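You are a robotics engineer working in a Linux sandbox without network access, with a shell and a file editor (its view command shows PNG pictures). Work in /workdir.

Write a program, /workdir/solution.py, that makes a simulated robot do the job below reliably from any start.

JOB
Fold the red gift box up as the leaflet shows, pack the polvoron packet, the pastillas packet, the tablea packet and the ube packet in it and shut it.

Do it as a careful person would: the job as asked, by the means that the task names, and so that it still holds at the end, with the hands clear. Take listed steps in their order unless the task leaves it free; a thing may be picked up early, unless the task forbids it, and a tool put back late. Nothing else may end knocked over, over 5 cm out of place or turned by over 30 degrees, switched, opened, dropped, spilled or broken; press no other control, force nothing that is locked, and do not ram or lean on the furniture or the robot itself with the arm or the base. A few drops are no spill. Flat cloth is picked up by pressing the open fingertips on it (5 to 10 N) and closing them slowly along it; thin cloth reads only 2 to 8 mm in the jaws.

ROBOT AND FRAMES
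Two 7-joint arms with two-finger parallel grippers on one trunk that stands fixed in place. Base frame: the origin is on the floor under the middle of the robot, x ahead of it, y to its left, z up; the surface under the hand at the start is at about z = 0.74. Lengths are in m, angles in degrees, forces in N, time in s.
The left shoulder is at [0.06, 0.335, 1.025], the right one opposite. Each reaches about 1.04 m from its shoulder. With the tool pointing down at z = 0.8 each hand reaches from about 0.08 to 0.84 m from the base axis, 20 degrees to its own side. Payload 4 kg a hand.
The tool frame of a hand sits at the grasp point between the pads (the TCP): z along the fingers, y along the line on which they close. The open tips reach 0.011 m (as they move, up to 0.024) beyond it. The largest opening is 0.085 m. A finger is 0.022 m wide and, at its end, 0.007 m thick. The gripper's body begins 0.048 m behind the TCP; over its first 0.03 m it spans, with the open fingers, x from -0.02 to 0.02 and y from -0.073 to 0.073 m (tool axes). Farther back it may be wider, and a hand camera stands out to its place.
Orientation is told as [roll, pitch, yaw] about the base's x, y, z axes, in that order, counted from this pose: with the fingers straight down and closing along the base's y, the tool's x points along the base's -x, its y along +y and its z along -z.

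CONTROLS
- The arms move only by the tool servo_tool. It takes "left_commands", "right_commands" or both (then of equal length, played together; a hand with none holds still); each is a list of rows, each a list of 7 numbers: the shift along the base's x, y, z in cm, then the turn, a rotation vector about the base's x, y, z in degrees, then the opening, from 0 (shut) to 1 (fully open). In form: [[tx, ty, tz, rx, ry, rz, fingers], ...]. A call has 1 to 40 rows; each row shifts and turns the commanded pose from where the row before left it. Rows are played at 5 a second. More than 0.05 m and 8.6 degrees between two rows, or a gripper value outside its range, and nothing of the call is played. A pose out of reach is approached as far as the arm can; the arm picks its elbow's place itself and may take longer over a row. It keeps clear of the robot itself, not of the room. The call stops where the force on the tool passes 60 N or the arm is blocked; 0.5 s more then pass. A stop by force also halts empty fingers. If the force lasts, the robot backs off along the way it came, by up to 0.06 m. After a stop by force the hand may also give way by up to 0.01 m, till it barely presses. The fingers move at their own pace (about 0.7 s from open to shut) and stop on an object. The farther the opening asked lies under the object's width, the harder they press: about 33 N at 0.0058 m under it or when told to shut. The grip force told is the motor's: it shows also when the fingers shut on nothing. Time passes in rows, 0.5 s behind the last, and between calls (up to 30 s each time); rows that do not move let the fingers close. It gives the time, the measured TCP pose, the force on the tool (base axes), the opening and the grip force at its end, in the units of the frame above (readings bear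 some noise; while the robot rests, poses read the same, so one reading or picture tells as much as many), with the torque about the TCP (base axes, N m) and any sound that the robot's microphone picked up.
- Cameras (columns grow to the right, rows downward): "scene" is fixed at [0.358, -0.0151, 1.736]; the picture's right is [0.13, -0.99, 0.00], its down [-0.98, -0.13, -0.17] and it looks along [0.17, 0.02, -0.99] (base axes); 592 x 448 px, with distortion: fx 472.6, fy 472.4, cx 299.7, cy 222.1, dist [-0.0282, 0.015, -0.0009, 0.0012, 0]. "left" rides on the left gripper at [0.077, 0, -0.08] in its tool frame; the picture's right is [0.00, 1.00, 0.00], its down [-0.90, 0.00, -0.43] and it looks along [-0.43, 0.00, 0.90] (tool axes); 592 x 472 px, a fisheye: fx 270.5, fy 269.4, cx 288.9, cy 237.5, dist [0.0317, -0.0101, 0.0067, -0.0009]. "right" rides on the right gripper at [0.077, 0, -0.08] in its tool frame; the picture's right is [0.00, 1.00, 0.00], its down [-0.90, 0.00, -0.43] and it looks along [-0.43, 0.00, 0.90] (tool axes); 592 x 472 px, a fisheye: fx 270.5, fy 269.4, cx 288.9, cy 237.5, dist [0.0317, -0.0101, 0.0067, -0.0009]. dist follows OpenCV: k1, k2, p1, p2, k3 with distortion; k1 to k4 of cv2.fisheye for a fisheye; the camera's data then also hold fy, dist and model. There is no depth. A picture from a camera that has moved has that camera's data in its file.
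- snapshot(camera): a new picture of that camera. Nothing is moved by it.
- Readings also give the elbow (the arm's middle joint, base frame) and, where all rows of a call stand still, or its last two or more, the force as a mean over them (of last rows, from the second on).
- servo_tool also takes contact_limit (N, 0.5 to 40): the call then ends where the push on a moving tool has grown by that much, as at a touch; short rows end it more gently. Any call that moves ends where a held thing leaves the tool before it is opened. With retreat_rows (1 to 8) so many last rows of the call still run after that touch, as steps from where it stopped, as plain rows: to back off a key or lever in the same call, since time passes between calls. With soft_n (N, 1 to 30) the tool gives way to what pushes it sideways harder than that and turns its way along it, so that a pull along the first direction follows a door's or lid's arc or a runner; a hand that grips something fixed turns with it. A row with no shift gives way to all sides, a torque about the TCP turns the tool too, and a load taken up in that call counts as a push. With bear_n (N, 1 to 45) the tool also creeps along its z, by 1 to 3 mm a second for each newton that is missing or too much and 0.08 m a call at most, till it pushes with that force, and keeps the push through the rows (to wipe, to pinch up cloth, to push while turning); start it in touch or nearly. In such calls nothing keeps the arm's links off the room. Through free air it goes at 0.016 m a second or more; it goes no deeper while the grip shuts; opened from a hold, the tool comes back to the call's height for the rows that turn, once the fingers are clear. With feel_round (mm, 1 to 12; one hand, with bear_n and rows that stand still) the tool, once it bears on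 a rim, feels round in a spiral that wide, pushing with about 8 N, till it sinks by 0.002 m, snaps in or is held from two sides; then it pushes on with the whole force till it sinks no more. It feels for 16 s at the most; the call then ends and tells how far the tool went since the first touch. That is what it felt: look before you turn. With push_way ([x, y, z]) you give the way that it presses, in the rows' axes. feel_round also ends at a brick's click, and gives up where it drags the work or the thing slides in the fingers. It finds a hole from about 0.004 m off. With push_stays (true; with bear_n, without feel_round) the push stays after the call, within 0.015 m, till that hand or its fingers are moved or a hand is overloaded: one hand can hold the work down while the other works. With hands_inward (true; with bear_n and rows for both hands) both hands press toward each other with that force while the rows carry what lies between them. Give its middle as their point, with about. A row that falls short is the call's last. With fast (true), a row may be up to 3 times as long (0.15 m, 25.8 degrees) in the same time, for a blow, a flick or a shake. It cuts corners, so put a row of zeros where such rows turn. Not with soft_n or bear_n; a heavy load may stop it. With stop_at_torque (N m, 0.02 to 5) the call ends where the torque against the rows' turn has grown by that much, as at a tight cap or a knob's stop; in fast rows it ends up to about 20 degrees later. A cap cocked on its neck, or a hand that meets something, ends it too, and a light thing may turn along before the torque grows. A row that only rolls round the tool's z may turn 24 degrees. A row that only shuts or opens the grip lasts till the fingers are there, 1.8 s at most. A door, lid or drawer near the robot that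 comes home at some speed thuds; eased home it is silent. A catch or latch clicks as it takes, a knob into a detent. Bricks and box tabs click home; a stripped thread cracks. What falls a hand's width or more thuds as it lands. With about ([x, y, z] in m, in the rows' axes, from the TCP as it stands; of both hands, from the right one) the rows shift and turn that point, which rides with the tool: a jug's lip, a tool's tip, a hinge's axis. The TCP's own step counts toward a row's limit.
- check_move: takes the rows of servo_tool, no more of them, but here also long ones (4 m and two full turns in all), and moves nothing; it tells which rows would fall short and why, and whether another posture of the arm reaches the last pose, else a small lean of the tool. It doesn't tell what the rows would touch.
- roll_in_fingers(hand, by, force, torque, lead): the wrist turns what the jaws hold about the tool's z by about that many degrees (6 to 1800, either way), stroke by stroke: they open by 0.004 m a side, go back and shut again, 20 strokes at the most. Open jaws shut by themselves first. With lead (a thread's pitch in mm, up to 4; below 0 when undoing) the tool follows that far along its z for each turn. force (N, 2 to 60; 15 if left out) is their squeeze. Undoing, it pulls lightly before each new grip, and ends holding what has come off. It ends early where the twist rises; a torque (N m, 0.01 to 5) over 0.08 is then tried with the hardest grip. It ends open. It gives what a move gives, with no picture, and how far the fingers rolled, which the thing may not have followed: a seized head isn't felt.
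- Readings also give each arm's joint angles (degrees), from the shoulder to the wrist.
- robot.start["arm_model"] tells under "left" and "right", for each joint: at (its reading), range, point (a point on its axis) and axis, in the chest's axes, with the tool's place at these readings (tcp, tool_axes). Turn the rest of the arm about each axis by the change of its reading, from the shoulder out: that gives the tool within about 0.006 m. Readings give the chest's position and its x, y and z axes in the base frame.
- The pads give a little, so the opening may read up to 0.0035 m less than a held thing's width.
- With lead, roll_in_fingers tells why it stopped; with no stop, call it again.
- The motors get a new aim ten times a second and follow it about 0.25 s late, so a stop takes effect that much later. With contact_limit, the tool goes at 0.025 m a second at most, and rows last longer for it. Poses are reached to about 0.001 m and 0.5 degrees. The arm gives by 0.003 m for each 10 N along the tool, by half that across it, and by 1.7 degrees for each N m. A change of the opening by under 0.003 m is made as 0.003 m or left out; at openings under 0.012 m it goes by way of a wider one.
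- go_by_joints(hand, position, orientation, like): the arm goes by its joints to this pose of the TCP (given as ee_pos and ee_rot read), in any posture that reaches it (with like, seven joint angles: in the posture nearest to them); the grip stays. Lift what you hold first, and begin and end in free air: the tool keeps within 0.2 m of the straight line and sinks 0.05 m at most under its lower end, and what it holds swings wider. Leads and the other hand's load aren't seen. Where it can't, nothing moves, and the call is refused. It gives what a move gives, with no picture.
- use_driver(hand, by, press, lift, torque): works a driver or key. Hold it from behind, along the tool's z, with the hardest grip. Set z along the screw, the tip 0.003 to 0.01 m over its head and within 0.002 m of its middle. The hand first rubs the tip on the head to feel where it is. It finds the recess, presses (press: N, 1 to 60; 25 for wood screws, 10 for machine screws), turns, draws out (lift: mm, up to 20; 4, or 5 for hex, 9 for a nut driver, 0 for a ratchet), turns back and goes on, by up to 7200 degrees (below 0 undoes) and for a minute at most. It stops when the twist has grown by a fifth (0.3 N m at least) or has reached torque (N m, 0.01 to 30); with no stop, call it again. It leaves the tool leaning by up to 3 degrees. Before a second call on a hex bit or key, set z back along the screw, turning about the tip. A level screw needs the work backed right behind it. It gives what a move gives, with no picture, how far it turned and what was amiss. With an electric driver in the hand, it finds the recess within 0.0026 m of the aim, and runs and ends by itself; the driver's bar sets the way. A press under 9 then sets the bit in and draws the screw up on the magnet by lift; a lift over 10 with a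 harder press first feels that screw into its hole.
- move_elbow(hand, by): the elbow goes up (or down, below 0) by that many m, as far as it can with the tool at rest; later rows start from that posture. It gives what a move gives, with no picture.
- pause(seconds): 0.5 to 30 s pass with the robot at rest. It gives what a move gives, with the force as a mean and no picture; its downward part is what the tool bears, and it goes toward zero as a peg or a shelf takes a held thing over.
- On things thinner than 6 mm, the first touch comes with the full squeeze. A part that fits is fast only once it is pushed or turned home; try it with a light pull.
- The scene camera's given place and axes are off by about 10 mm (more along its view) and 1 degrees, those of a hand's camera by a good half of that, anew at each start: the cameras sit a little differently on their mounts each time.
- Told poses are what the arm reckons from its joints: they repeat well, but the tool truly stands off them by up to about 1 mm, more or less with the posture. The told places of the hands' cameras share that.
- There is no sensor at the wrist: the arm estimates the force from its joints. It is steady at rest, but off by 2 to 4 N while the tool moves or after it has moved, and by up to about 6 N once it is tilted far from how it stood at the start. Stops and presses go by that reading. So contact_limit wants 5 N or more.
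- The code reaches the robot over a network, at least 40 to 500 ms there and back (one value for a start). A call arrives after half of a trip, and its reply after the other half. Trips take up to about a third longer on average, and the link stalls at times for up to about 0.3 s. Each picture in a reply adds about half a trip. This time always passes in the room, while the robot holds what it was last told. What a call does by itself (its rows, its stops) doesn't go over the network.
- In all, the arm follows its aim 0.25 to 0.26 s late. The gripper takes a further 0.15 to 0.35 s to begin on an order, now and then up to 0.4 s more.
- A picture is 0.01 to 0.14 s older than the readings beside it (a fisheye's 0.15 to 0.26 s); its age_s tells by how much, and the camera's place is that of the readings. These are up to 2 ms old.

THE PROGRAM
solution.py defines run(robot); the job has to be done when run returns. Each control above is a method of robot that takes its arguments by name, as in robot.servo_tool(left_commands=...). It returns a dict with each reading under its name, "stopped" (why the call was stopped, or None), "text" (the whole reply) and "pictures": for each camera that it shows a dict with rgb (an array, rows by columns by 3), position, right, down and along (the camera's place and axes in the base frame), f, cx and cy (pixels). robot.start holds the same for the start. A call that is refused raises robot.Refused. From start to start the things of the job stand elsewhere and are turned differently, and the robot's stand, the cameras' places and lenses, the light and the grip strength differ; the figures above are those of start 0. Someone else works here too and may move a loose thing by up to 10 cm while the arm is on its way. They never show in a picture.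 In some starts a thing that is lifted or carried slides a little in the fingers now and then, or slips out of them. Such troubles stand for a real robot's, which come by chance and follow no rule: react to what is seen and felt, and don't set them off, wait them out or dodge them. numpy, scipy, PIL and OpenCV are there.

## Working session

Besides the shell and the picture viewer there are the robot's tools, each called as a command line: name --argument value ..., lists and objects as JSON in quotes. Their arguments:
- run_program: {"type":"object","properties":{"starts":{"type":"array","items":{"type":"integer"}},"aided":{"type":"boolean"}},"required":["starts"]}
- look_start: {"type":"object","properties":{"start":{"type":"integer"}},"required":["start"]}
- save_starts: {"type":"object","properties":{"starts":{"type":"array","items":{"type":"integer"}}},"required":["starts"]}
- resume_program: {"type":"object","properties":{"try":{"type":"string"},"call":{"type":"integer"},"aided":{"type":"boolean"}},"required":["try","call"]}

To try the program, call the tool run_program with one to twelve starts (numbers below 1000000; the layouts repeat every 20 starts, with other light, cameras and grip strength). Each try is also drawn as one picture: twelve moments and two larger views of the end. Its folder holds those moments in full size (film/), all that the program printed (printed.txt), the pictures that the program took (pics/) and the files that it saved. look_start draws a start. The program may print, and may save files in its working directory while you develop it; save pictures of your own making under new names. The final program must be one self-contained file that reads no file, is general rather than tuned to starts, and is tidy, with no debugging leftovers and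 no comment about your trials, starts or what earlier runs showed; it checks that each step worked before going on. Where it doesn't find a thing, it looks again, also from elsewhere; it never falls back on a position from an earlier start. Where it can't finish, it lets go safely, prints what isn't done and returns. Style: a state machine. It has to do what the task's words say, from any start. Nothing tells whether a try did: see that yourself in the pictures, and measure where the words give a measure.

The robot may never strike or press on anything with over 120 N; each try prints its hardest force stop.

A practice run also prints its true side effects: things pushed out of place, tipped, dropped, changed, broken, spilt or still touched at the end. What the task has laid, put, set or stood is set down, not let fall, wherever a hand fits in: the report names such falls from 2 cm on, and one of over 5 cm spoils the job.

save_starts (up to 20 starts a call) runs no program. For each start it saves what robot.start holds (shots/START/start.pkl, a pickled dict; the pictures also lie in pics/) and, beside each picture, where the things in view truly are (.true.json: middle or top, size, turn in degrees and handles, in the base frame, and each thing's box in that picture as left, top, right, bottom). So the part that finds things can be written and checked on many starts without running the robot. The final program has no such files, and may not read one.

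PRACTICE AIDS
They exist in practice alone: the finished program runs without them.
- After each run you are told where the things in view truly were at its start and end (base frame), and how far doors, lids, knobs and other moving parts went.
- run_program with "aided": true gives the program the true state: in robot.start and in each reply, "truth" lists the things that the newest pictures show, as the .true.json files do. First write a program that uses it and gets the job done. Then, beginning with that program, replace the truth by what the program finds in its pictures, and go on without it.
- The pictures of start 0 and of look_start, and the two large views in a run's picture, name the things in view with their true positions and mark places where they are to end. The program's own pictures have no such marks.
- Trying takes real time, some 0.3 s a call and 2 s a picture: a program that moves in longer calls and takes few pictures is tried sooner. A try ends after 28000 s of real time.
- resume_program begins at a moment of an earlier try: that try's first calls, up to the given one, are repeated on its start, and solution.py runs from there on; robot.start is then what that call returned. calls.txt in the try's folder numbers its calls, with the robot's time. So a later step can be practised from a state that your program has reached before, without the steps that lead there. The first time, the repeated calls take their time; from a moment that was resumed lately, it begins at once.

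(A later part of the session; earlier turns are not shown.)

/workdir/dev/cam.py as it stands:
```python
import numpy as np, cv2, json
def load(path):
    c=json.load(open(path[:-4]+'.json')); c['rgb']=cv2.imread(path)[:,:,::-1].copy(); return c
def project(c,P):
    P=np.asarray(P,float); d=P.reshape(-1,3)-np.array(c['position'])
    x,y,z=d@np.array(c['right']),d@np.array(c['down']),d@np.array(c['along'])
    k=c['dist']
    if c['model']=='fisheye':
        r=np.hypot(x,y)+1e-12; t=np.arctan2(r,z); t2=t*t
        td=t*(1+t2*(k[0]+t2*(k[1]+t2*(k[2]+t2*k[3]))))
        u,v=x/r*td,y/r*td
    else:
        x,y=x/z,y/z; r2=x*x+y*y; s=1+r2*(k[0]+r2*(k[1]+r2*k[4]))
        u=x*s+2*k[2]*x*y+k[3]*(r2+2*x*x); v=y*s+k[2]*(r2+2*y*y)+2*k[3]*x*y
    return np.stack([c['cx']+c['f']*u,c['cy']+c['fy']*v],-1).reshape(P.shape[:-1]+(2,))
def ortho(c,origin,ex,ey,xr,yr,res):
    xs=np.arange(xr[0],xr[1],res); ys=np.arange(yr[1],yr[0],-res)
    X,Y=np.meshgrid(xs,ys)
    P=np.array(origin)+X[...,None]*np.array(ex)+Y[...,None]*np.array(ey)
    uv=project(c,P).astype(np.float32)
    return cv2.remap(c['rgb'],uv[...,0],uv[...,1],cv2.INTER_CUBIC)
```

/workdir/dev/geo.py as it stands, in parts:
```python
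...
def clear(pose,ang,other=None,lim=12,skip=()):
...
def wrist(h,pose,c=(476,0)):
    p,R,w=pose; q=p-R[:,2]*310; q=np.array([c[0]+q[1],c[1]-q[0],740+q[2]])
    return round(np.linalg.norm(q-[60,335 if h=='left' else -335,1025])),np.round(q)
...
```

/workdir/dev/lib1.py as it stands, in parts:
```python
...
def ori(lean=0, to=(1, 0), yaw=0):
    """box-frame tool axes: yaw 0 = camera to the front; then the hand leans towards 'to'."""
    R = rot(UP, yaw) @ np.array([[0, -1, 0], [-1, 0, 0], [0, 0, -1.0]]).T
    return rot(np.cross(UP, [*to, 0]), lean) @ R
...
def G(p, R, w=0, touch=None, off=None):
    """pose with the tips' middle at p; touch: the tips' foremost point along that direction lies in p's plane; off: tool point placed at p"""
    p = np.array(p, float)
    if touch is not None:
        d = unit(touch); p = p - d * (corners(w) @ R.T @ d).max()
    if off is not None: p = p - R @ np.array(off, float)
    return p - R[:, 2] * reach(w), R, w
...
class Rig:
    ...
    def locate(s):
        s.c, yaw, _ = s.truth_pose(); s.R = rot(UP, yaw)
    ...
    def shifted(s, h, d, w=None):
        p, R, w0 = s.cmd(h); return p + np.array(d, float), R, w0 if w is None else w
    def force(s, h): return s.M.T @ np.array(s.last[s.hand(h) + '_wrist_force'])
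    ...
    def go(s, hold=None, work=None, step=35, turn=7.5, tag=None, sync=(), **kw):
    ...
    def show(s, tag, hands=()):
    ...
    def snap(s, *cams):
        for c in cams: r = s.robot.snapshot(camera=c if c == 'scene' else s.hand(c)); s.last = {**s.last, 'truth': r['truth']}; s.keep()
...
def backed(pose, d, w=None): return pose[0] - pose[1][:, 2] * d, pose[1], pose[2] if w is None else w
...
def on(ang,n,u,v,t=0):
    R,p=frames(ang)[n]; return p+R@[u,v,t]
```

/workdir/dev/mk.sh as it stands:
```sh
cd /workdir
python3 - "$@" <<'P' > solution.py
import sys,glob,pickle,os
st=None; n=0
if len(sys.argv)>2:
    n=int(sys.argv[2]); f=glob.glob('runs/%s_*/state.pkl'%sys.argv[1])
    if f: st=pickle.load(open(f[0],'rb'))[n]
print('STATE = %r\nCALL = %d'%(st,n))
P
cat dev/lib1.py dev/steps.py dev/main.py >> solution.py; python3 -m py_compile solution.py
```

View /workdir/dev/a.png

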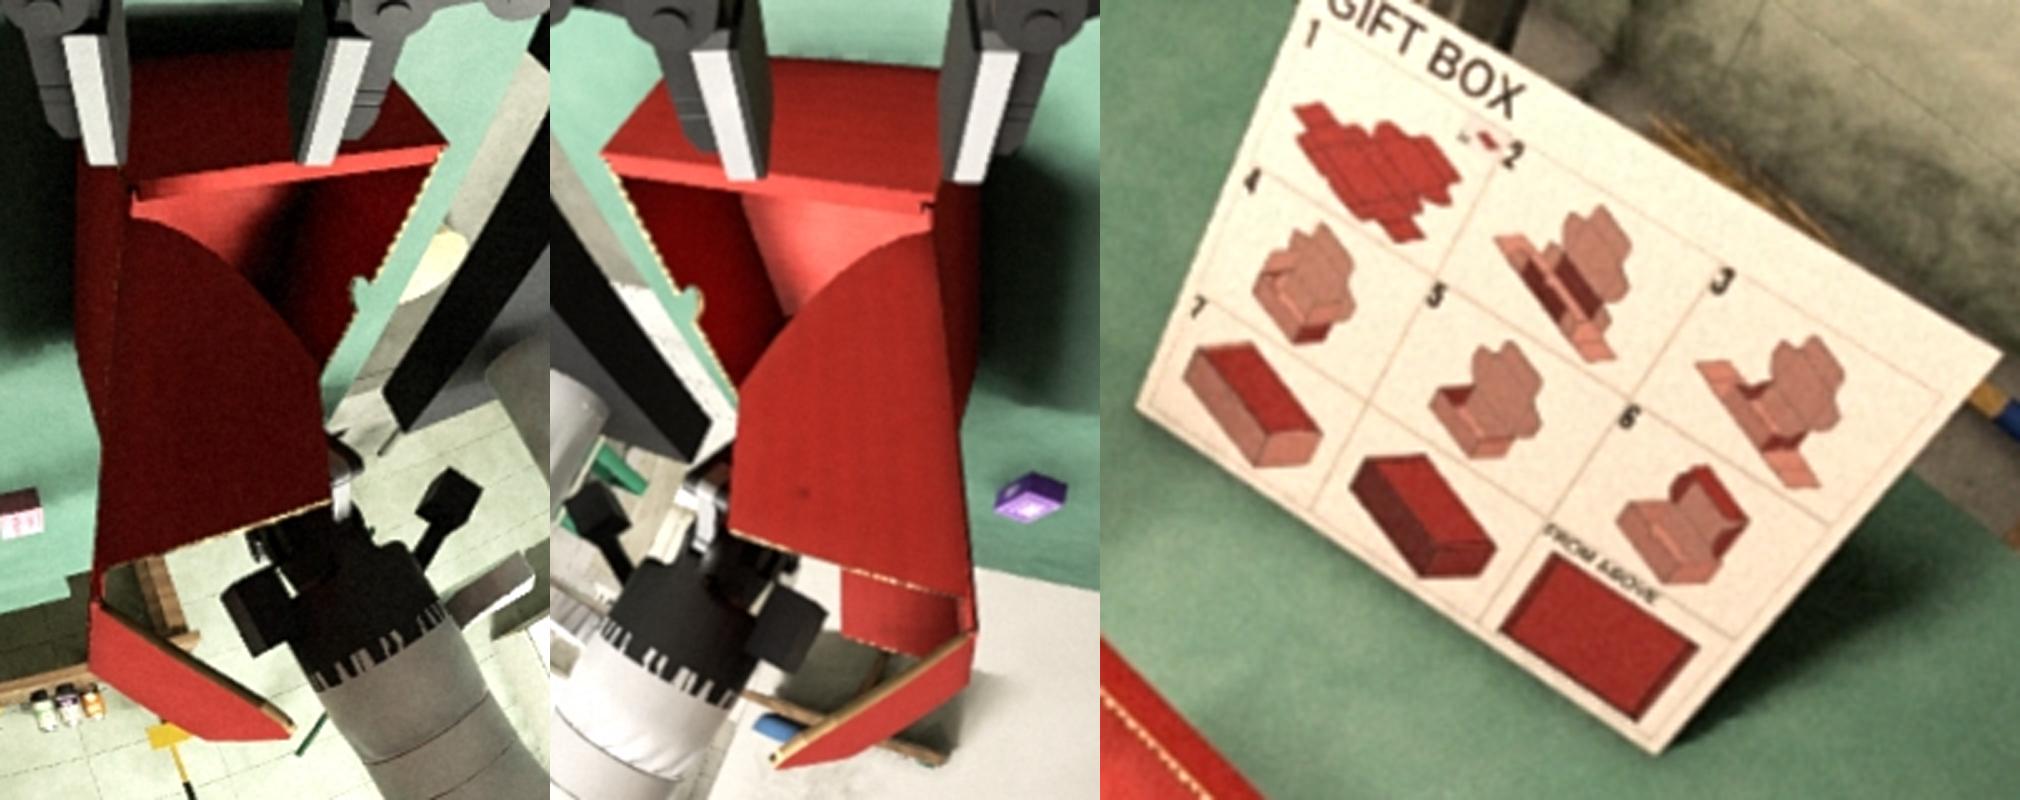

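```bash
cd /workdir; cat >> dev/steps.py <<'P'
def rim_pose(z, w=60): return G((-88, 0, z), ori(88, (-1, 0), 90), w, -UP)
def hold_rim(A):
    A.go(hold=[backed(rim_pose(120), 60), rim_pose(100)], sync=['hold']); A.go(hold=[rim_pose(72)], step=12); f0 = A.force('hold')
    A.go(hold=[rim_pose(60)], step=4, tag='rim')
    A.go(hold=[A.shifted('hold', (0, 0, -0.6 * (20 - (A.force('hold') - f0)[2])))], step=4, tag='rim')
CU = -20
def lid_pt(lid, rb): return on({'B': 90, 'Lid': lid}, 'Lid', CU, 236.6 - rb, -1.5)
def tuck_pt(lid, t, rf): return on({'B': 90, 'Lid': lid, 'Tuck': t}, 'Tuck', CU, 236.6 + rf, -1.5)
def behind(lid, rb, lean, w):
    R = ori(lean, (0, 1), -90); return G(lid_pt(lid, rb), R, w, off=(0, w / 2 * np.sign(R[1, 1]), 0))
def astride(lid, t, rb, rf):
    a, b = lid_pt(lid, rb), tuck_pt(lid, t, rf); d = b - a
    return G((a + b) / 2, ori(np.degrees(np.arctan2(d[2], -d[1])), (0, 1), -90), np.linalg.norm(d))
def shut(A):
    p = behind(-32, 12, 10, 85)
    A.go(work=[G((60, 20, 260), ori(0, (0, 1), -90), 85), (p[0] + [0, 0, 80], p[1], 85)], sync=['work']); A.go(work=[p], step=15, tag='behind')
    A.go(work=[behind(l, r, k, 85) for l, r, k in ((-19, 15, 10), (0, 20, 12), (10, 20, 13), (20, 20, 15), (30, 20, 15), (40, 20, 15))], step=10, tag='lid 40')
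    A.go(work=[behind(40, 20, 15, 56)] * 2 + [astride(42, 59, 20, 40)], step=6, tag='astride')
    for k in ((46, 70, 24, 40), (50, 82, 28, 40), (53, 94, 33, 39), (56, 104, 38, 38), (58, 111, 42, 37), (62, 111, 44, 36), (66, 109, 46, 34)):
        A.go(work=[astride(*k)] * 2, step=5, tag=k)
    A.snap('hold', 'scene')
    A.go(work=[behind(66, 50, -10, 60), behind(68, 52, -5, 80)], step=5, tag='open')
    for l in (74, 80, 85, 88, 90, 92):
        A.go(work=[behind(l, 52, 0, 80)], step=4, tag=l)
    A.go(work=[A.shifted('work', (0, 0, 12))], step=3, tag='off')
    A.go(work=[A.shifted('work', (0, 0, 80))], tag='off'); A.snap('hold', 'scene'); A.show('end')
P
cat > dev/main.py <<'P'
def run(robot):
    A = Rig(robot); A.side = 1; A.locate()
    hold_rim(A); shut(A)
P
cat > dev/t.py <<'P'
exec(open('/workdir/dev/geo.py').read()); exec(open('/workdir/dev/steps.py').read())
BOX={'F':90,'B':90,'Lid':-19,'LLW':90,'RLW':90,'Tuck':59,**{s+k:90 for s in 'LR' for k in ('FE','BE','OW','WT','IW')}}
H=rim_pose(66); print(wrist('left',H),clear(H,BOX))
for l,r,k in ((-32,12,10),(-19, 15, 10), (0, 20, 12), (10, 20, 13), (20, 20, 15), (30, 20, 15), (40, 20, 15)):
    P=behind(l,r,k,85); print(l,wrist('right',P),clear(P,{**BOX,'Lid':max(l,-19)},H))
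for k in ((42,59,20,40),(46, 70, 24, 40), (50, 82, 28, 40), (53, 94, 33, 39), (56, 104, 38, 38), (58, 111, 42, 37), (62, 111, 44, 36), (66, 109, 46, 34)):
    P=astride(*k); print(k,round(P[2]),np.round(P[1][:,2],2),clear(P,{**BOX,'Lid':k[0],'Tuck':k[1]},H), tuck_pt(k[0],k[1],58.4).round())
P
python3 dev/t.py; sh dev/mk.sh 034 163
```

```text
(467, array([476., 417., 828.])) {'fing-LFE': 5, 'fing-LBE': 5, 'fing-LOW': 2, 'fing-LWT': 0, 'fing-LIW': 2, 'fing-LLW': 4}
-32 (677, array([ 605.,   20., 1214.])) {'link-Tuck': 0}
-19 (662, array([ 583.,   20., 1222.])) {'fing-Lid': 0, 'fing-Tuck': 0, 'link-Tuck': 6}
0 (645, array([ 562.,   20., 1222.])) {'fing-Lid': 0, 'fing-Tuck': 5}
10 (636, array([ 551.,   20., 1220.])) {'fing-Lid': 0, 'fing-Tuck': 9}
20 (631, array([ 546.,   20., 1215.])) {'fing-Lid': 0}
30 (618, array([ 531.,   20., 1208.])) {'fing-Lid': 0}
40 (605, array([ 517.,   20., 1199.])) {'fing-Lid': 0}
(42, 59, 20, 40) 55 [ 0.   -0.14 -0.99] {'fing-Lid': 0, 'fing-Tuck': 0} [-20. -75. 140.]
(46, 70, 24, 40) 55 [ 0.    0.01 -1.  ] {'fing-Lid': 0, 'fing-Tuck': 0} [-20. -77. 120.]
(50, 82, 28, 40) 54 [ 0.    0.16 -0.99] {'fing-Lid': 0, 'fing-Tuck': 0, 'hands': 58} [-20. -73. 100.]
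(53, 94, 33, 39) 51 [ 0.    0.26 -0.97] {'fing-Lid': 0, 'fing-Tuck': 0, 'hands': 56} [-20. -66.  85.]
(56, 104, 38, 38) 49 [ 0.    0.31 -0.95] {'fing-Lid': 0, 'fing-Tuck': 0, 'hands': 55} [-20. -57.  74.]
(58, 111, 42, 37) 47 [ 0.    0.32 -0.95] {'fing-Lid': 0, 'fing-Tuck': 0, 'hands': 53} [-20. -51.  68.]
(62, 111, 44, 36) 48 [ 0.    0.34 -0.94] {'fing-Lid': 0, 'fing-Tuck': 0, 'hands': 54} [-20. -51.  60.]
(66, 109, 46, 34) 50 [ 0.    0.33 -0.94] {'fing-F': 11, 'fing-Lid': 0, 'fing-Tuck': 0, 'hands': 54} [-20. -52.  53.]
```

```bash
cd /workdir; sed -i 's/    p = behind(-32, 12, 10, 85)/    p = behind(-19, 14, 10, 85); p = (p[0] + [0, 12, 0], p[1], 85)/' dev/steps.py; sh dev/mk.sh 034 163
```

```text
(no output)
```

resume_program --try "034_start1" --call 163 --aided true

```text
start 1: the program ran to its end; ended at 371 s after 29 calls; force stops 0; side effects: gift box left roll is still touched; picture: runs/035_start1/film.png
truly, at the start (base frame, m): red gift box middle [0.476, 0.006, 0.741], turned -93.0 degrees; polvoron packet middle [0.434, 0.3, 0.751], turned -98.0 degrees; red gift box inside top [0.48, 0.006, 0.743], turned -93.0 degrees; pastillas packet middle [0.599, 0.321, 0.75], turned -95.0 degrees; tablea packet middle [0.449, -0.297, 0.752], turned -86.0 degrees; ube packet middle [0.56, -0.273, 0.749], turned -115.0 degrees; red gift box left inner wall middle [0.486, 0.2, 0.741], turned to 0.0 degrees (shut 90.0, open 0.0); red gift box left wall top middle [0.484, 0.166, 0.741], turned to 0.0 degrees (shut 90.0, open 0.0); red gift box left outer wall middle [0.482, 0.131, 0.741], turned to -0.0 degrees (shut 90.0, open 0.0); red gift box left back ear middle [0.571, 0.118, 0.741], turned to 0.0 degrees (shut 90.0, open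 0.0); red gift box left front ear middle [0.393, 0.127, 0.741], turned to -0.0 degrees (shut 90.0, open 0.0); red gift box right inner wall middle [0.467, -0.188, 0.741], turned to 0.0 degrees (shut 90.0, open 0.0); red gift box right wall top middle [0.468, -0.153, 0.741], turned to 0.0 degrees (shut 90.0, open 0.0); red gift box right outer wall middle [0.47, -0.119, 0.741], turned to -0.0 degrees (shut 90.0, open 0.0); red gift box right back ear middle [0.559, -0.114, 0.741], turned to 0.0 degrees (shut 90.0, open 0.0); red gift box left lid wing middle [0.661, 0.102, 0.741], turned to 0.0 degrees (shut 90.0, open 0.0)
truly, at the end (base frame, m): red gift box middle [0.471, 0.007, 0.741], turned -93.0 degrees; polvoron packet middle [0.434, 0.3, 0.751], turned -98.0 degrees; pastillas packet middle [0.599, 0.321, 0.75], turned -95.0 degrees; tablea packet middle [0.449, -0.297, 0.752], turned -86.0 degrees; ube packet middle [0.56, -0.273, 0.749], turned -115.0 degrees; red gift box left wall top middle [0.476, 0.097, 0.805], turned to 85.1 degrees (shut 90.0, open 0.0); red gift box left lid wing middle [0.474, 0.089, 0.823], turned to 90.5 degrees (shut 90.0, open 0.0); red gift box tuck flap middle [0.412, 0.011, 0.87], turned to 52.0 degrees (shut 90.0, open 0.0); red gift box left outer wall middle [0.476, 0.101, 0.773], turned to 89.6 degrees (shut 90.0, open 0.0); red gift box left inner wall middle [0.476, 0.094, 0.774], turned to 94.2 degrees (shut 90.0, open 0.0); red gift box lid middle [0.484, 0.007, 0.841], turned to 49.9 degrees (shut 90.0, open 0.0); red gift box front wall middle [0.412, 0.011, 0.773], turned to 90.0 degrees (shut 90.0, open 0.0); red gift box back wall middle [0.529, 0.004, 0.773], turned to 91.1 degrees (shut 90.0, open 0.0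); red gift box right outer wall middle [0.465, -0.086, 0.773], turned to 89.6 degrees (shut 90.0, open 0.0); box leaflet middle [0.895, 0.035, 0.873], turned -83.0 degrees
truly, parts that move: red gift box left inner wall turns from 90 (shut) to 0 (open) degrees: 0 at the start, 0 to 94.6 on the way, 94.2 at the end; red gift box left wall top turns from 90 (shut) to 0 (open) degrees: 0 at the start, 0 to 86.5 on the way, 85.1 at the end; red gift box left outer wall turns from 90 (shut) to 0 (open) degrees: -0 at the start, -0 to 90.4 on the way, 89.6 at the end; red gift box left back ear turns from 90 (shut) to 0 (open) degrees: 0 at the start, 0 to 90 on the way, 89.5 at the end; red gift box left front ear turns from 90 (shut) to 0 (open) degrees: -0 at the start, -0 to 90 on the way, 89.5 at the end; red gift box right inner wall turns from 90 (shut) to 0 (open) degrees: 0 at the start, 0 to 92 on the way, 91.6 at the end; red gift box right wall top turns from 90 (shut) to 0 (open) degrees: 0 at the start, 0 to 88.5 on the way, 87.7 at the end; red gift box right outer wall turns from 90 (shut) to 0 (open) degrees: -0 at the start, -0 to 90.4 on the way, 89.6 at the end
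166 rim: L e(-1 1 6) F(-1 3 8) w60/0 | box 0 -0 -0.2 | 
167 rim: L e(-1 1 11) F(-2 4 18) w60/0 | box 0 -0 -0.2 | 
169 behind: R e(1 1 -0) F(-0 -0 0) w85/0 | box 0 0 -0.0 | 
170 lid 40: R e(0 1 1) F(-1 1 2) w85/0 | box 0 0 -0.0 | B 91 Lid 36
171 astride: R e(1 1 1) F(0 1 2) w54/1 | box 1 0 -0.0 | Lid 39 Tuck 61
172 (46, 70, 24, 40): R e(0 0 1) F(-2 1 3) w54/1 | box 1 0 -0.0 | Lid 43 Tuck 71
173 (50, 82, 28, 40): R e(0 1 1) F(1 0 4) w54/1 | box 1 0 -0.0 | Lid 47 Tuck 84
174 (53, 94, 33, 39): R e(0 0 1) F(0 -2 5) w51/2 | box 1 0 -0.0 | Lid 50 Tuck 94
175 (56, 104, 38, 38): R e(-0 0 2) F(1 -3 4) w49/3 | box 1 0 -0.0 | Lid 52 Tuck 103
NOTE stopped in row 2 (right hand): the held thing left the tool; the commanded pose is now the measured one
177 (58, 111, 42, 37): R e(-0 -0 1) F(2 -1 6) w48/4 | box 1 0 -0.0 | Lid 55 Tuck 109
178 (62, 111, 44, 36): R e(-0 -1 1) F(1 -2 6) w48/3 | box 1 2 -0.0 | Lid 61 Tuck 106
179 (66, 109, 46, 34): R e(-1 -0 2) F(1 -1 6) w51/2 | box 1 3 -0.0 | Lid 63 Tuck 104
182 open: R e(-0 1 1) F(1 1 4) w80/2 | box 1 2 -0.0 | Lid 65 Tuck 65
183 74: R e(-1 -0 0) F(1 -0 4) w80/1 | box 1 2 -0.0 | Lid 71 Tuck 60
184 80: R e(-1 -0 0) F(1 -1 4) w80/1 | box 1 2 -0.0 | Lid 78
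185 85: R e(-0 -0 1) F(-1 0 4) w80/1 | box 1 2 -0.0 | Lid 82
186 88: R e(-0 0 1) F(-1 0 6) w80/1 | box 0 2 -0.2 | Lid 85 Tuck 56
187 90: R e(-0 1 2) F(-1 1 8) w81/2 | box 0 2 -0.2 | Tuck 54
188 92: R e(-1 2 3) F(-1 1 10) w82/4 | box 0 2 -0.2 | Tuck 52
189 off: R e(0 1 -0) F(-2 1 2) w80/0 | box 1 2 -0.0 | Lid 79
190 off: R e(-0 -0 -2) F(-0 -0 -0) w80/0 | box 0 1 -0.2 | Lid 50
end: | box 0 1 -0.2 |
```

```bash
cd /workdir; python3 - <<'P'
import cv2,numpy as np,glob
fs=sorted(glob.glob('runs/035_start1/pics/*left.png')); print(fs)
ims=[cv2.resize(cv2.rotate(cv2.imread(f),cv2.ROTATE_180)[60:400,130:470],None,fx=2.4,fy=2.4,interpolation=cv2.INTER_CUBIC) for f in fs[-2:]]
cv2.imwrite('dev/a.png',np.hstack([cv2.rotate(i,cv2.ROTATE_180) for i in ims]))
P
```

```text
['runs/035_start1/pics/227_left.png', 'runs/035_start1/pics/238_left.png']
```

View /workdir/dev/a.png

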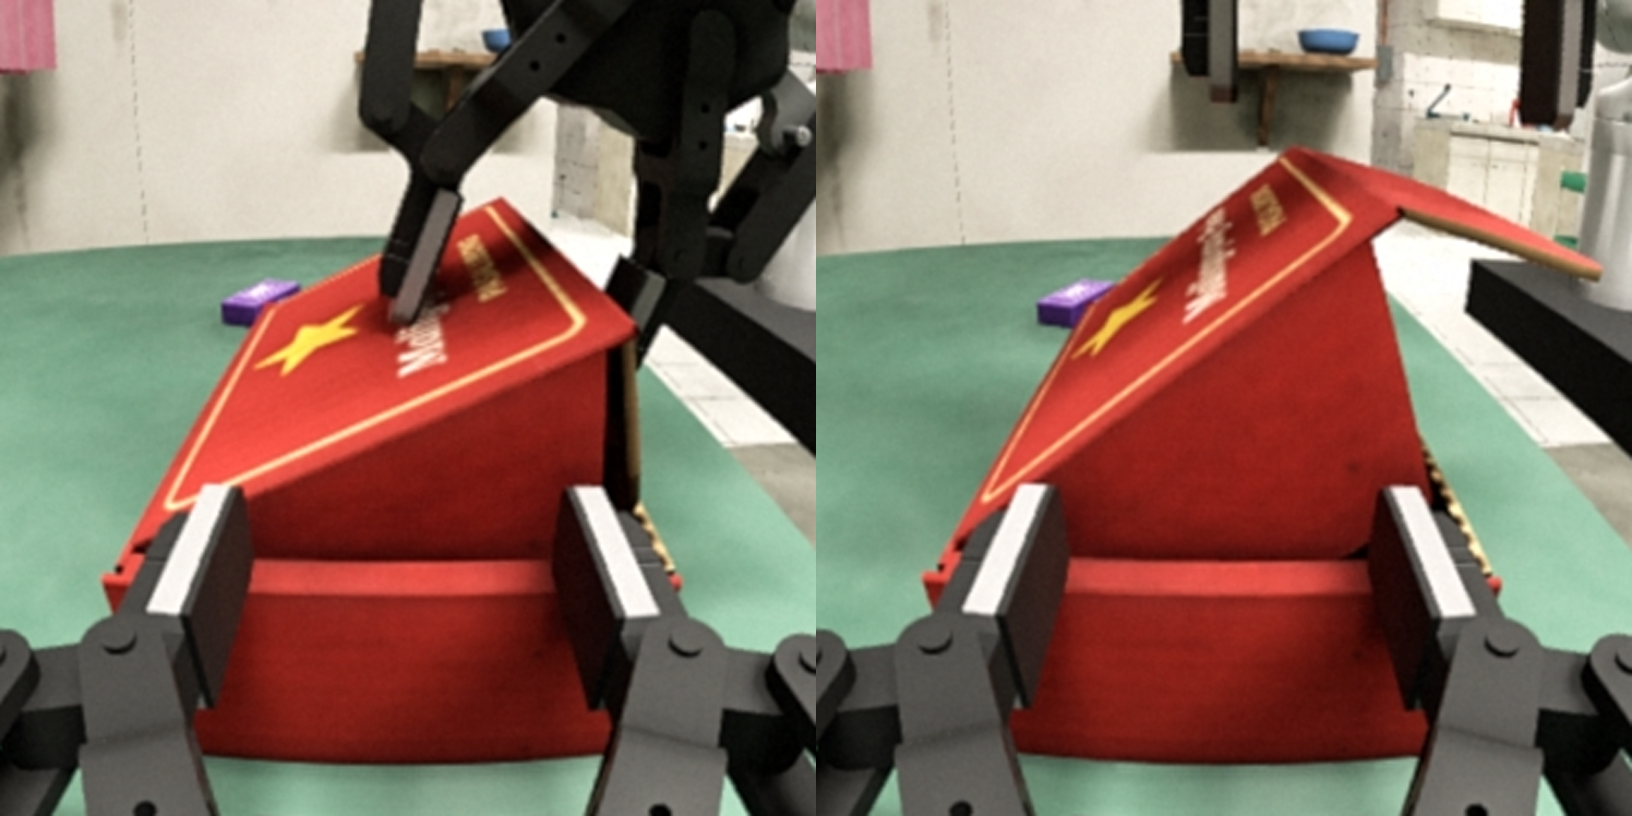

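```bash
cd /workdir; python3 - <<'P'
s=open('dev/steps.py').read()
s=s.replace("(58, 111, 42, 37), (62, 111, 44, 36), (66, 109, 46, 34)):","(58, 112, 42, 37), (62, 114, 44, 35), (66, 113, 46, 32), (70, 110, 48, 29), (74, 106, 50, 25), (78, 101, 50, 20)):")
s=s.replace("""    A.go(work=[behind(66, 50, -10, 60), behind(68, 52, -5, 80)], step=5, tag='open')
    for l in (74, 80, 85, 88, 90, 92):""","""    A.go(work=[behind(79, 50, -5, 60), behind(80, 50, 0, 80)], step=5, tag='open')
    for l in (85, 88, 90, 92, 94, 96):""").replace("behind(l, 52, 0, 80)","behind(l, 50, 0, 80)")
open('dev/steps.py','w').write(s)
P
sh dev/mk.sh 034 163
```

```text
(no output)
```

resume_program --try "034_start1" --call 163 --aided true

```text
start 1: the program ran to its end; ended at 375 s after 31 calls; force stops 0; side effects: gift box left roll is still touched; picture: runs/036_start1/film.png
truly, at the start (base frame, m): red gift box middle [0.476, 0.006, 0.741], turned -93.0 degrees; polvoron packet middle [0.434, 0.3, 0.751], turned -98.0 degrees; red gift box inside top [0.48, 0.006, 0.743], turned -93.0 degrees; pastillas packet middle [0.599, 0.321, 0.75], turned -95.0 degrees; tablea packet middle [0.449, -0.297, 0.752], turned -86.0 degrees; ube packet middle [0.56, -0.273, 0.749], turned -115.0 degrees; red gift box left inner wall middle [0.486, 0.2, 0.741], turned to 0.0 degrees (shut 90.0, open 0.0); red gift box left wall top middle [0.484, 0.166, 0.741], turned to 0.0 degrees (shut 90.0, open 0.0); red gift box left outer wall middle [0.482, 0.131, 0.741], turned to -0.0 degrees (shut 90.0, open 0.0); red gift box left back ear middle [0.571, 0.118, 0.741], turned to 0.0 degrees (shut 90.0, open 0.0); red gift box left front ear middle [0.393, 0.127,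 0.741], turned to -0.0 degrees (shut 90.0, open 0.0); red gift box right inner wall middle [0.467, -0.188, 0.741], turned to 0.0 degrees (shut 90.0, open 0.0); red gift box right wall top middle [0.468, -0.153, 0.741], turned to 0.0 degrees (shut 90.0, open 0.0); red gift box right outer wall middle [0.47, -0.119, 0.741], turned to -0.0 degrees (shut 90.0, open 0.0); red gift box right back ear middle [0.559, -0.114, 0.741], turned to 0.0 degrees (shut 90.0, open 0.0); red gift box left lid wing middle [0.661, 0.102, 0.741], turned to 0.0 degrees (shut 90.0, open 0.0)
truly, at the end (base frame, m): red gift box middle [0.47, 0.007, 0.741], turned -93.0 degrees; polvoron packet middle [0.434, 0.3, 0.751], turned -98.0 degrees; pastillas packet middle [0.599, 0.321, 0.75], turned -95.0 degrees; tablea packet middle [0.449, -0.297, 0.752], turned -86.0 degrees; ube packet middle [0.56, -0.273, 0.749], turned -115.0 degrees; red gift box left wall top middle [0.475, 0.097, 0.805], turned to 85.2 degrees (shut 90.0, open 0.0); red gift box left lid wing middle [0.475, 0.089, 0.779], turned to 90.5 degrees (shut 90.0, open 0.0); red gift box left outer wall middle [0.475, 0.1, 0.773], turned to 90.4 degrees (shut 90.0, open 0.0); red gift box left inner wall middle [0.475, 0.093, 0.774], turned to 94.1 degrees (shut 90.0, open 0.0); red gift box lid middle [0.471, 0.007, 0.802], turned to 91.4 degrees (shut 90.0, open 0.0); red gift box tuck flap middle [0.414, 0.01, 0.772], turned to 88.2 degrees (shut 90.0, open 0.0); red gift box back wall middle [0.528, 0.004, 0.773], turned to 90.9 degrees (shut 90.0, open 0.0); red gift box front wall middle [0.411, 0.011, 0.773], turned to 89.5 degrees (shut 90.0, open 0.0); red gift box right wall top middle [0.465, -0.083, 0.805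], turned to 87.7 degrees (shut 90.0, open 0.0); red gift box right inner wall middle [0.465, -0.079, 0.774], turned to 91.6 degrees (shut 90.0, open 0.0); box leaflet middle [0.895, 0.035, 0.873], turned -83.0 degrees
truly, parts that move: red gift box left inner wall turns from 90 (shut) to 0 (open) degrees: 0 at the start, 0 to 94.2 on the way, 94.1 at the end; red gift box left wall top turns from 90 (shut) to 0 (open) degrees: 0 at the start, 0 to 85.2 on the way, 85.2 at the end; red gift box left outer wall turns from 90 (shut) to 0 (open) degrees: -0 at the start, -0 to 90.4 on the way, 90.4 at the end; red gift box left back ear turns from 90 (shut) to 0 (open) degrees: 0 at the start, 0 to 0 on the way, 0 at the end; red gift box left front ear turns from 90 (shut) to 0 (open) degrees: -0 at the start, -0 to -0 on the way, -0 at the end; red gift box right inner wall turns from 90 (shut) to 0 (open) degrees: 0 at the start, 0 to 91.6 on the way, 91.6 at the end; red gift box right wall top turns from 90 (shut) to 0 (open) degrees: 0 at the start, 0 to 87.7 on the way, 87.7 at the end; red gift box right outer wall turns from 90 (shut) to 0 (open) degrees: -0 at the start, -0 to 89.6 on the way, 89.6 at the end
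166 rim: L e(-1 1 6) F(-1 3 8) w60/0 | box 0 -0 -0.2 | 
167 rim: L e(-1 1 11) F(-2 4 18) w60/0 | box 0 -0 -0.2 | 
169 behind: R e(1 1 -0) F(-0 -0 0) w85/0 | box 0 -0 -0.2 | 
170 lid 40: R e(1 2 1) F(-0 1 2) w85/0 | box 0 -0 -0.2 | B 91 Lid 36
171 astride: R e(1 1 1) F(0 2 1) w54/1 | box 1 -0 -0.2 | Lid 39 Tuck 62
172 (46, 70, 24, 40): R e(0 1 1) F(-1 1 2) w54/1 | box 1 -0 -0.2 | Lid 43 Tuck 72
173 (50, 82, 28, 40): R e(0 1 1) F(0 0 3) w53/1 | box 1 -0 -0.2 | Lid 47 Tuck 84
174 (53, 94, 33, 39): R e(0 0 1) F(-1 -2 5) w51/1 | box 1 -0 -0.2 | Lid 50 Tuck 94
175 (56, 104, 38, 38): R e(0 0 1) F(1 -3 5) w49/3 | box 1 -0 -0.2 | Lid 52 Tuck 104
176 (58, 112, 42, 37): R e(-0 -1 2) F(1 -2 7) w48/3 | box 1 -0 -0.2 | Lid 55 Tuck 109
177 (62, 114, 44, 35): R e(-0 -0 2) F(3 -3 6) w48/4 | box 1 -0 -0.2 | Lid 58
178 (66, 113, 46, 32): R e(-0 -0 3) F(0 -4 7) w48/3 | box 1 -0 -0.2 | Lid 62
179 (70, 110, 48, 29): R e(-0 0 2) F(1 -3 4) w50/4 | box 1 -0 -0.2 | Lid 66
180 (74, 106, 50, 25): R e(-0 1 1) F(1 1 4) w54/4 | box 1 -0 -0.2 | Lid 70 Tuck 104
181 (78, 101, 50, 20): R e(-0 -0 2) F(2 -2 6) w52/4 | box 1 -0 -0.2 | Lid 73
184 open: R e(-0 0 -0) F(-1 0 2) w80/0 | box 1 -0 -0.2 | Lid 78 Tuck 100
185 85: R e(-0 1 1) F(-1 -0 5) w80/1 | box 1 -0 -0.2 | Lid 82 Tuck 97
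186 88: R e(-0 0 1) F(-1 0 5) w80/1 | box 1 -0 -0.2 | Lid 85 Tuck 94
187 90: R e(0 0 1) F(-2 0 5) w80/0 | box 1 -0 -0.2 | Lid 88 Tuck 92
188 92: R e(0 0 0) F(-1 0 4) w80/1 | box 1 -0 -0.2 | Lid 90 Tuck 90
189 94: R e(0 1 1) F(-1 0 6) w80/1 | box 1 -0 -0.2 | 
190 96: R e(-0 2 2) F(-1 1 8) w81/3 | box 1 -0 -0.2 | 
191 off: R e(-0 0 -0) F(-0 0 2) w80/0 | box 1 -0 -0.2 | 
192 off: R e(0 0 0) F(0 0 0) w80/0 | box 1 -0 -0.2 | 
end: | box 1 -0 -0.2 |
```

```bash
cd /workdir; python3 - <<'P'
import json,numpy as np,pickle
for n in range(20):
    T={}
    for c in ('scene','left','right'):
        for t in json.load(open(f'shots/{n}/pics/000_{c}.true.json'))['things']: T[t['name']]=t
    b=T['red gift box']; c=np.array(b['centre'])
    s=pickle.load(open(f'shots/{n}/start.pkl','rb'))
    o=''
    for k in ('polvoron packet','pastillas packet','tablea packet','ube packet','box leaflet'):
        if k in T: o+=' %s(%4.0f,%4.0f,%3.0f)'%(k[:3],*(np.array(T[k]['centre'])-c)[:2]*1000,T[k]['yaw']+90)
    print(n,'(%.0f,%.0f,%.0f) %3.0f'%(*c*1000,b['yaw']+90),b['size'][:2],o, np.round(s['chest position'],3)[2], set(T)-{k for k in T if 'red gift' in k or 'packet' in k or 'leaflet' in k} or '')
print({k:t['size'] for k,t in T.items() if 'size' in t})
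P
```

```text
0 (475,-33,741)  25 [0.186, 0.118]  pol( -46, 342, 20) pas(  78, 297, 23) tab( -50,-293,-13) ube( 113,-263, -1) 1.025 
1 (476,6,741)  -3 [0.186, 0.118]  pol( -42, 294, -8) pas( 123, 315, -5) tab( -27,-303,  4) ube(  84,-279,-25) 1.025 
2 (382,-87,741)  16 [0.186, 0.118]  pol( -39, 346,  1) pas( 127, 318,  8) tab( -10,-296, -7) ube(  78,-295, -9) 1.025 
3 (386,-12,741) -31 [0.186, 0.118]  pol(  24, 267,  0) pas( 160, 303, -7) tab(  22,-301,  4) ube( 173,-275,  5) 1.025 
4 (444,-114,741)  -5 [0.186, 0.118]  pol( -20, 321, -1) pas( 131, 303, 14) tab( -18,-288,-23) ube( 132,-306, -2) 1.025 
5 (528,28,741) -30 [0.186, 0.118]  pol(   1, 310,  6) pas(  93, 320,-12) tab( -16,-285, 14) ube( 131,-310, -8) 1.025 
6 (534,-63,741)  19 [0.186, 0.118]  pol( -11, 278, -3) pas(  97, 290, 13) tab( -44,-305,-32) ube(  68,-293, -6) 1.025 
7 (511,-38,741)  20 [0.186, 0.118]  pol( -15, 341,-15) pas( 135, 337,  2) tab( -16,-290, 36) ube( 137,-269,  1) 1.025 
8 (485,-81,741)  10 [0.186, 0.118]  pol( -38, 322,-28) pas(  83, 292, -4) tab( -42,-272,-14) ube(  78,-300, 21) 1.025 
9 (433,35,741) -15 [0.186, 0.118]  pol(  30, 309, -6) pas( 158, 261,-26) tab(  11,-312,-32) ube( 123,-290, 12) 1.025 
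10 (417,-8,741) -30 [0.186, 0.118]  pol(   5, 272, -1) pas( 117, 254,-15) tab( -29,-306, 10) ube(  94,-317, 13) 1.025 
11 (429,-93,741)   4 [0.186, 0.118]  pol( -52, 328, -6) pas(  91, 293,  0) tab( -25,-299, 19) ube( 104,-276, 12) 1.025 
12 (429,22,741)  29 [0.186, 0.118]  pol( -24, 302,  1) pas( 118, 276, 22) tab( -13,-282,  6) ube(  91,-284, -3) 1.025 
13 (485,7,741)  17 [0.186, 0.118]  pol( -58, 291,-12) pas(  78, 242,-30) tab( -34,-325,-25) ube( 122,-345, 12) 1.025 
14 (506,9,741)   9 [0.186, 0.118]  pol(  17, 299,  0) pas( 145, 289, 27) tab( -10,-291,  6) ube( 123,-255, -3) 1.025 
15 (446,-3,741)  39 [0.186, 0.118]  pol(   8, 283,-15) pas( 148, 300,  8) tab(  24,-315, -4) ube( 126,-290, -9) 1.025 
16 (342,99,741) -21 [0.186, 0.118]  pol(  33, 288, -8) pas( 158, 288,-25) tab(  28,-309, 11) ube( 154,-280, 14) 1.025 
17 (359,45,741) -23 [0.186, 0.118]  pol( -26, 287, -4) pas( 119, 293,  9) tab(  -7,-312,  7) ube( 151,-325,-17) 1.025 
18 (387,-64,741)  30 [0.186, 0.118]  pol( -30, 304,  0) pas(  94, 305,-29) tab( -40,-310,-22) ube(  88,-292,-12) 1.025 
19 (440,-142,741)   5 [0.186, 0.118]  pol(  24, 338, 11) pas( 166, 321, 14) tab(  33,-285, 10) ube( 168,-279, 14) 1.025 
{'red gift box': [0.186, 0.118, 0.003], 'polvoron packet': [0.062, 0.04, 0.022], 'red gift box inside': [0.142, 0.091], 'pastillas packet': [0.06, 0.036, 0.02], 'tablea packet': [0.052, 0.036, 0.024], 'ube packet': [0.064, 0.032, 0.018]}
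```

```bash
cd /workdir; python3 - <<'P'
import sys; sys.path.insert(0,'dev')
from cam import *
ims=[]
for n in range(20):
    c=load(f'shots/{n}/pics/000_scene.png')
    im=ortho(c,(0,0,0.74),(0,-1,0),(1,0,0),(-0.7,0.7),(0.1,1.05),0.0036)
    im=np.ascontiguousarray(im[:,:,::-1]); cv2.putText(im,str(n),(3,15),0,.6,(0,255,255),2); ims.append(im)
cv2.imwrite('dev/a.png',np.vstack([np.hstack(ims[i:i+5]) for i in range(0,20,5)]))
P
```

```text
(no output)
```

View /workdir/dev/a.png

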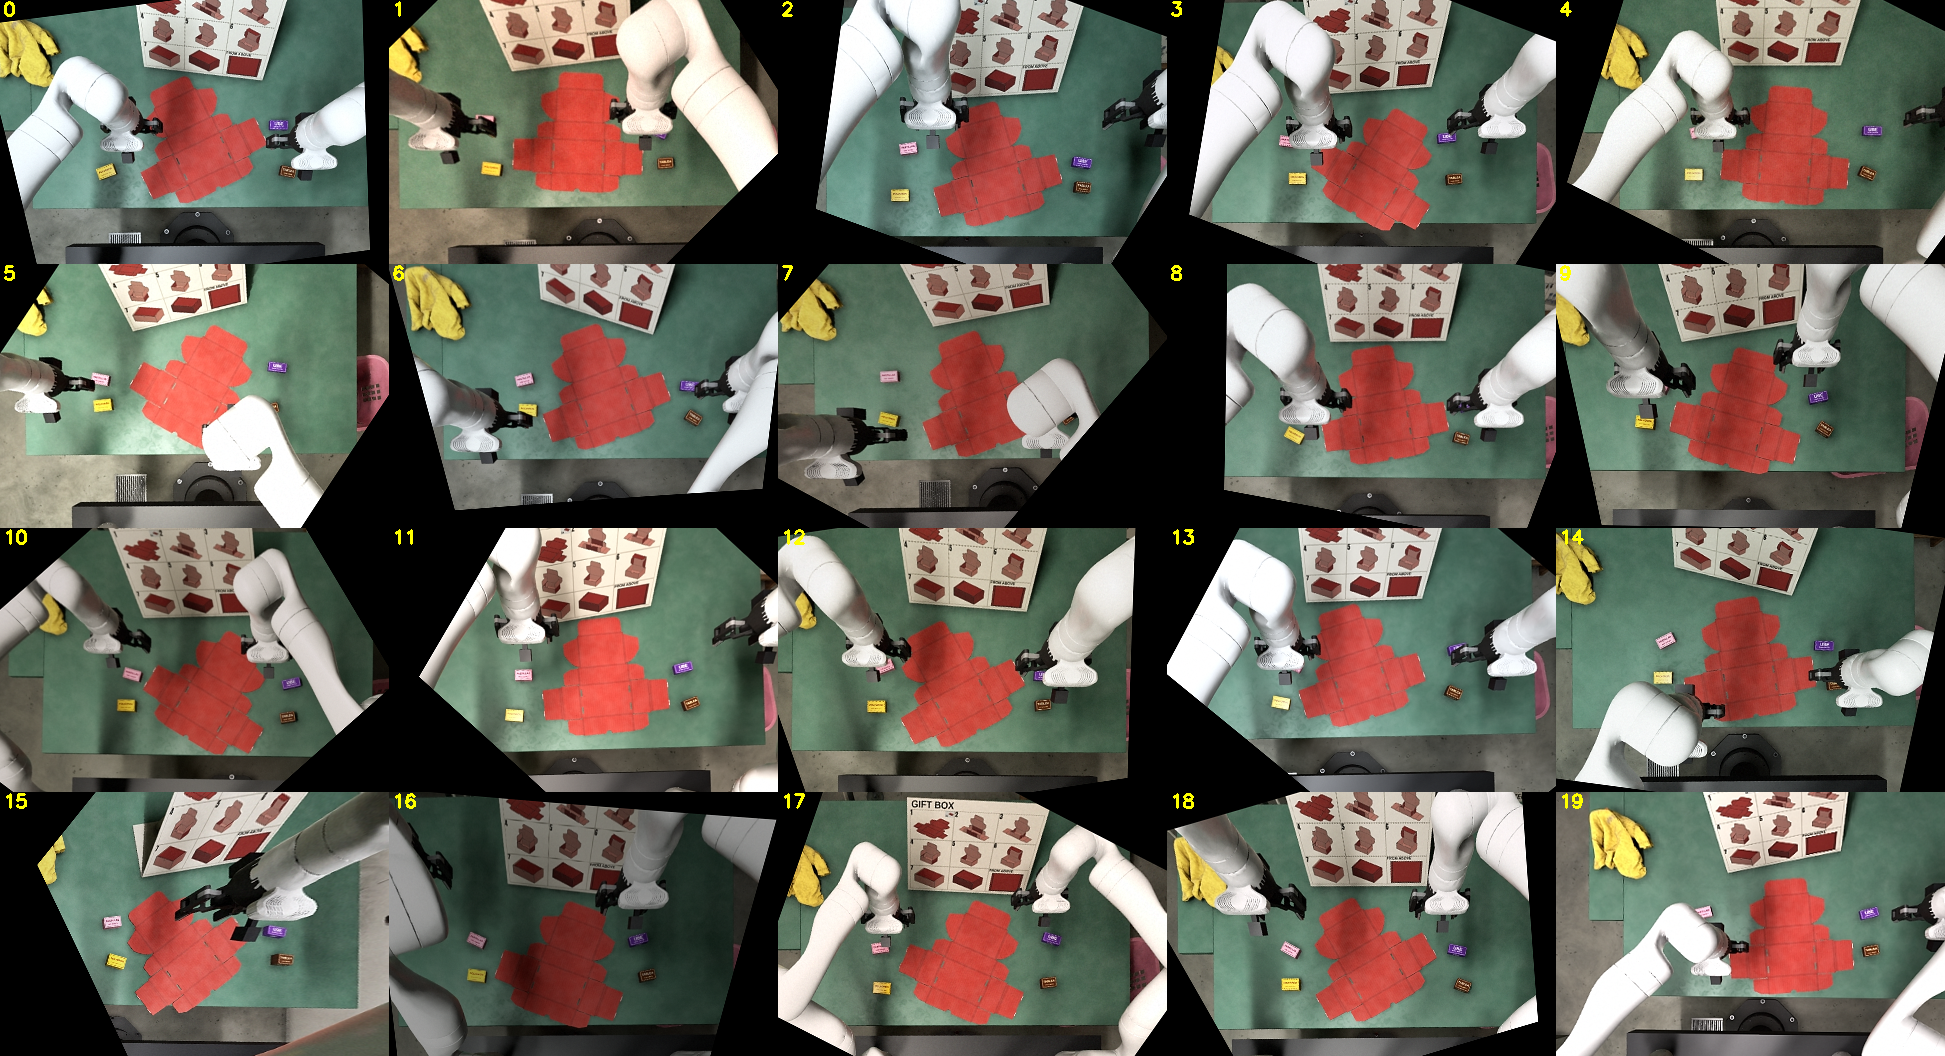

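```bash
cd /workdir; python3 - <<'P'
import pickle,numpy as np
np.set_printoptions(suppress=True,precision=3,linewidth=200)
s=pickle.load(open('shots/1/start.pkl','rb'))
for h in ('left','right'):
    m=s['arm_model'][h]; print(h,{k:v for k,v in m.items() if k!='joints'})
    for j in m.get('joints',[]): print('  ',j)
for n in range(20):
    s=pickle.load(open(f'shots/{n}/start.pkl','rb')); print(n,s['left_ee_pos'],s['left_ee_rot'],s['right_ee_pos'],s['right_ee_rot'],s['left_joint angles'][-1],s['right_joint angles'][-1])
P
```

```text
left {'at': [-20.41, 30.31, -52.19, 89.87, 24.82, 71.97, 144.26], 'range': [[-175.0, 175.0], [-126.0, 126.0], [-175.0, 175.0], [2.0, 145.0], [-175.0, 175.0], [-117.0, 117.0], [-175.0, 175.0]], 'point': [[0.06, 0.33, -0.1284], [0.0581, 0.335, 0.0], [0.1554, 0.378, 0.1816], [0.2522, 0.4099, 0.3658], [0.4105, 0.2889, 0.3042], [0.4923, 0.2299, 0.2717], [0.4926, 0.2297, 0.1042]], 'axis': [[0.0, 0.0, -1.0], [-0.3487, 0.9372, 0.0], [0.4731, 0.176, 0.8633], [0.4255, 0.8123, -0.3988], [0.7725, -0.5556, -0.3075], [0.5841, 0.8117, 0.0008], [0.0022, -0.0007, -1.0]], 'slides': [False, False, False, False, False, False, False], 'tcp': [0.4929, 0.2296, -0.0378], 'tool_axes': [[-1.0, -0.0001, -0.0022], [-0.0001, 1.0, -0.0007], [0.0022, -0.0007, -1.0]]}
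right {'at': [-12.43, 29.68, -48.77, 78.17, 22.11, 81.89, 144.35], 'range': [[-175.0, 175.0], [-126.0, 126.0], [-175.0, 175.0], [2.0, 145.0], [-175.0, 175.0], [-117.0, 117.0], [-175.0, 175.0]], 'point': [[0.06, -0.33, -0.1284], [0.0588, -0.3353, 0.0], [0.1592, -0.3639, 0.1828], [0.2578, -0.3813, 0.3679], [0.4224, -0.2562, 0.3408], [0.5075, -0.195, 0.3259], [0.5074, -0.1949, 0.1584]], 'axis': [[0.0, 0.0, 1.0], [0.2152, 0.9766, 0.0], [-0.4836, 0.1066, -0.8688], [-0.4962, 0.7843, 0.3724], [-0.8049, -0.5764, 0.1414], [-0.5823, 0.813, -0.0003], [0.0001, 0.0005, 1.0]], 'slides': [False, False, False, False, False, False, False], 'tcp': [0.5074, -0.195, 0.0164], 'tool_axes': [[-1.0, 0.0007, 0.0001], [0.0007, 1.0, -0.0005], [-0.0001, -0.0005, -1.0]]}
0 [0.5222, 0.1496, 0.9814] [0.0, 0.0, 0.0] [0.4793, -0.2561, 0.9961] [0.0, -0.1, 0.1] 146.1 148.3
1 [0.4928, 0.2295, 0.987] [0.0, -0.1, 0.0] [0.5074, -0.1951, 1.0412] [0.0, 0.0, 0.0] 144.3 144.3
2 [0.4469, 0.1073, 1.0703] [0.0, 0.0, 0.0] [0.4633, -0.3538, 1.0379] [0.0, -0.1, 0.1] 143.1 -150.6
3 [0.4407, 0.1301, 1.0628] [0.0, 0.0, 0.0] [0.4803, -0.2546, 1.0114] [0.0, 0.0, 0.0] 143.4 148.6
4 [0.5372, 0.08, 0.9747] [0.0, 0.0, 0.1] [0.5287, -0.4447, 1.0078] [0.0, 0.0, 0.0] 140.2 -143.7
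5 [0.5599, 0.3129, 0.9922] [0.0, 0.0, 0.0] [0.4454, -0.1151, 1.0677] [0.0, 0.1, -0.1] 146.8 142.3
6 [0.4276, 0.1699, 1.0636] [0.0, 0.0, 0.1] [0.5086, -0.3612, 0.9998] [0.0, -0.1, 0.1] 140.9 -150.1
7 [0.4401, 0.1318, 1.0779] [0.1, -0.3, -0.1] [0.4864, -0.243, 1.042] [0.1, 0.0, -0.1] 143.7 143.7
8 [0.4533, 0.0771, 1.0766] [0.0, 0.0, 0.0] [0.4592, -0.2911, 1.0438] [0.0, 0.0, 0.0] 140.8 137.3
9 [0.4284, 0.1674, 1.0784] [0.0, 0.0, 0.1] [0.5225, -0.1471, 1.0048] [-0.1, 0.0, 0.1] 143.3 143.6
10 [0.5248, 0.1417, 0.9954] [0.0, -0.1, 0.0] [0.4726, -0.2683, 1.0807] [0.0, -0.1, 0.1] 142.2 143.1
11 [0.5238, 0.1441, 1.0242] [0.0, 0.0, 0.0] [0.5046, -0.3723, 1.0301] [0.0, -0.1, 0.0] 147.5 -154.2
12 [0.4944, 0.2265, 0.9768] [-0.1, -0.1, 0.1] [0.4291, -0.1653, 1.0768] [0.1, 0.0, 0.0] 130.0 143.6
13 [0.4991, 0.2145, 1.0481] [-0.1, -0.1, 0.0] [0.4826, -0.2507, 1.0215] [-0.1, 0.0, -0.3] 148.7 148.2
14 [0.4295, 0.1634, 1.0722] [0.1, 0.1, 0.0] [0.509, -0.1911, 0.9741] [0.1, -0.1, -0.1] 145.2 141.9
15 [0.5092, 0.1892, 0.993] [0.0, 0.0, 0.0] [0.4881, -0.2397, 1.0372] [0.0, -0.1, 0.0] 145.9 142.7
16 [0.5398, 0.4278, 1.0056] [0.0, 0.0, 0.0] [0.4554, -0.0595, 1.026] [0.1, 0.0, -0.1] -151.4 140.3
17 [0.465, 0.2804, 1.0296] [-0.1, 0.1, 0.0] [0.5259, -0.1356, 1.0025] [0.2, 0.0, 0.1] 146.2 140.7
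18 [0.4404, 0.1313, 1.0768] [-0.1, 0.0, 0.0] [0.4849, -0.2458, 0.9847] [0.0, 0.0, 0.0] 139.0 147.0
19 [0.4562, 0.0597, 0.9756] [-0.1, -0.1, 0.0] [0.5372, -0.4471, 1.0265] [0.0, -0.2, 0.0] 137.0 -144.3
```

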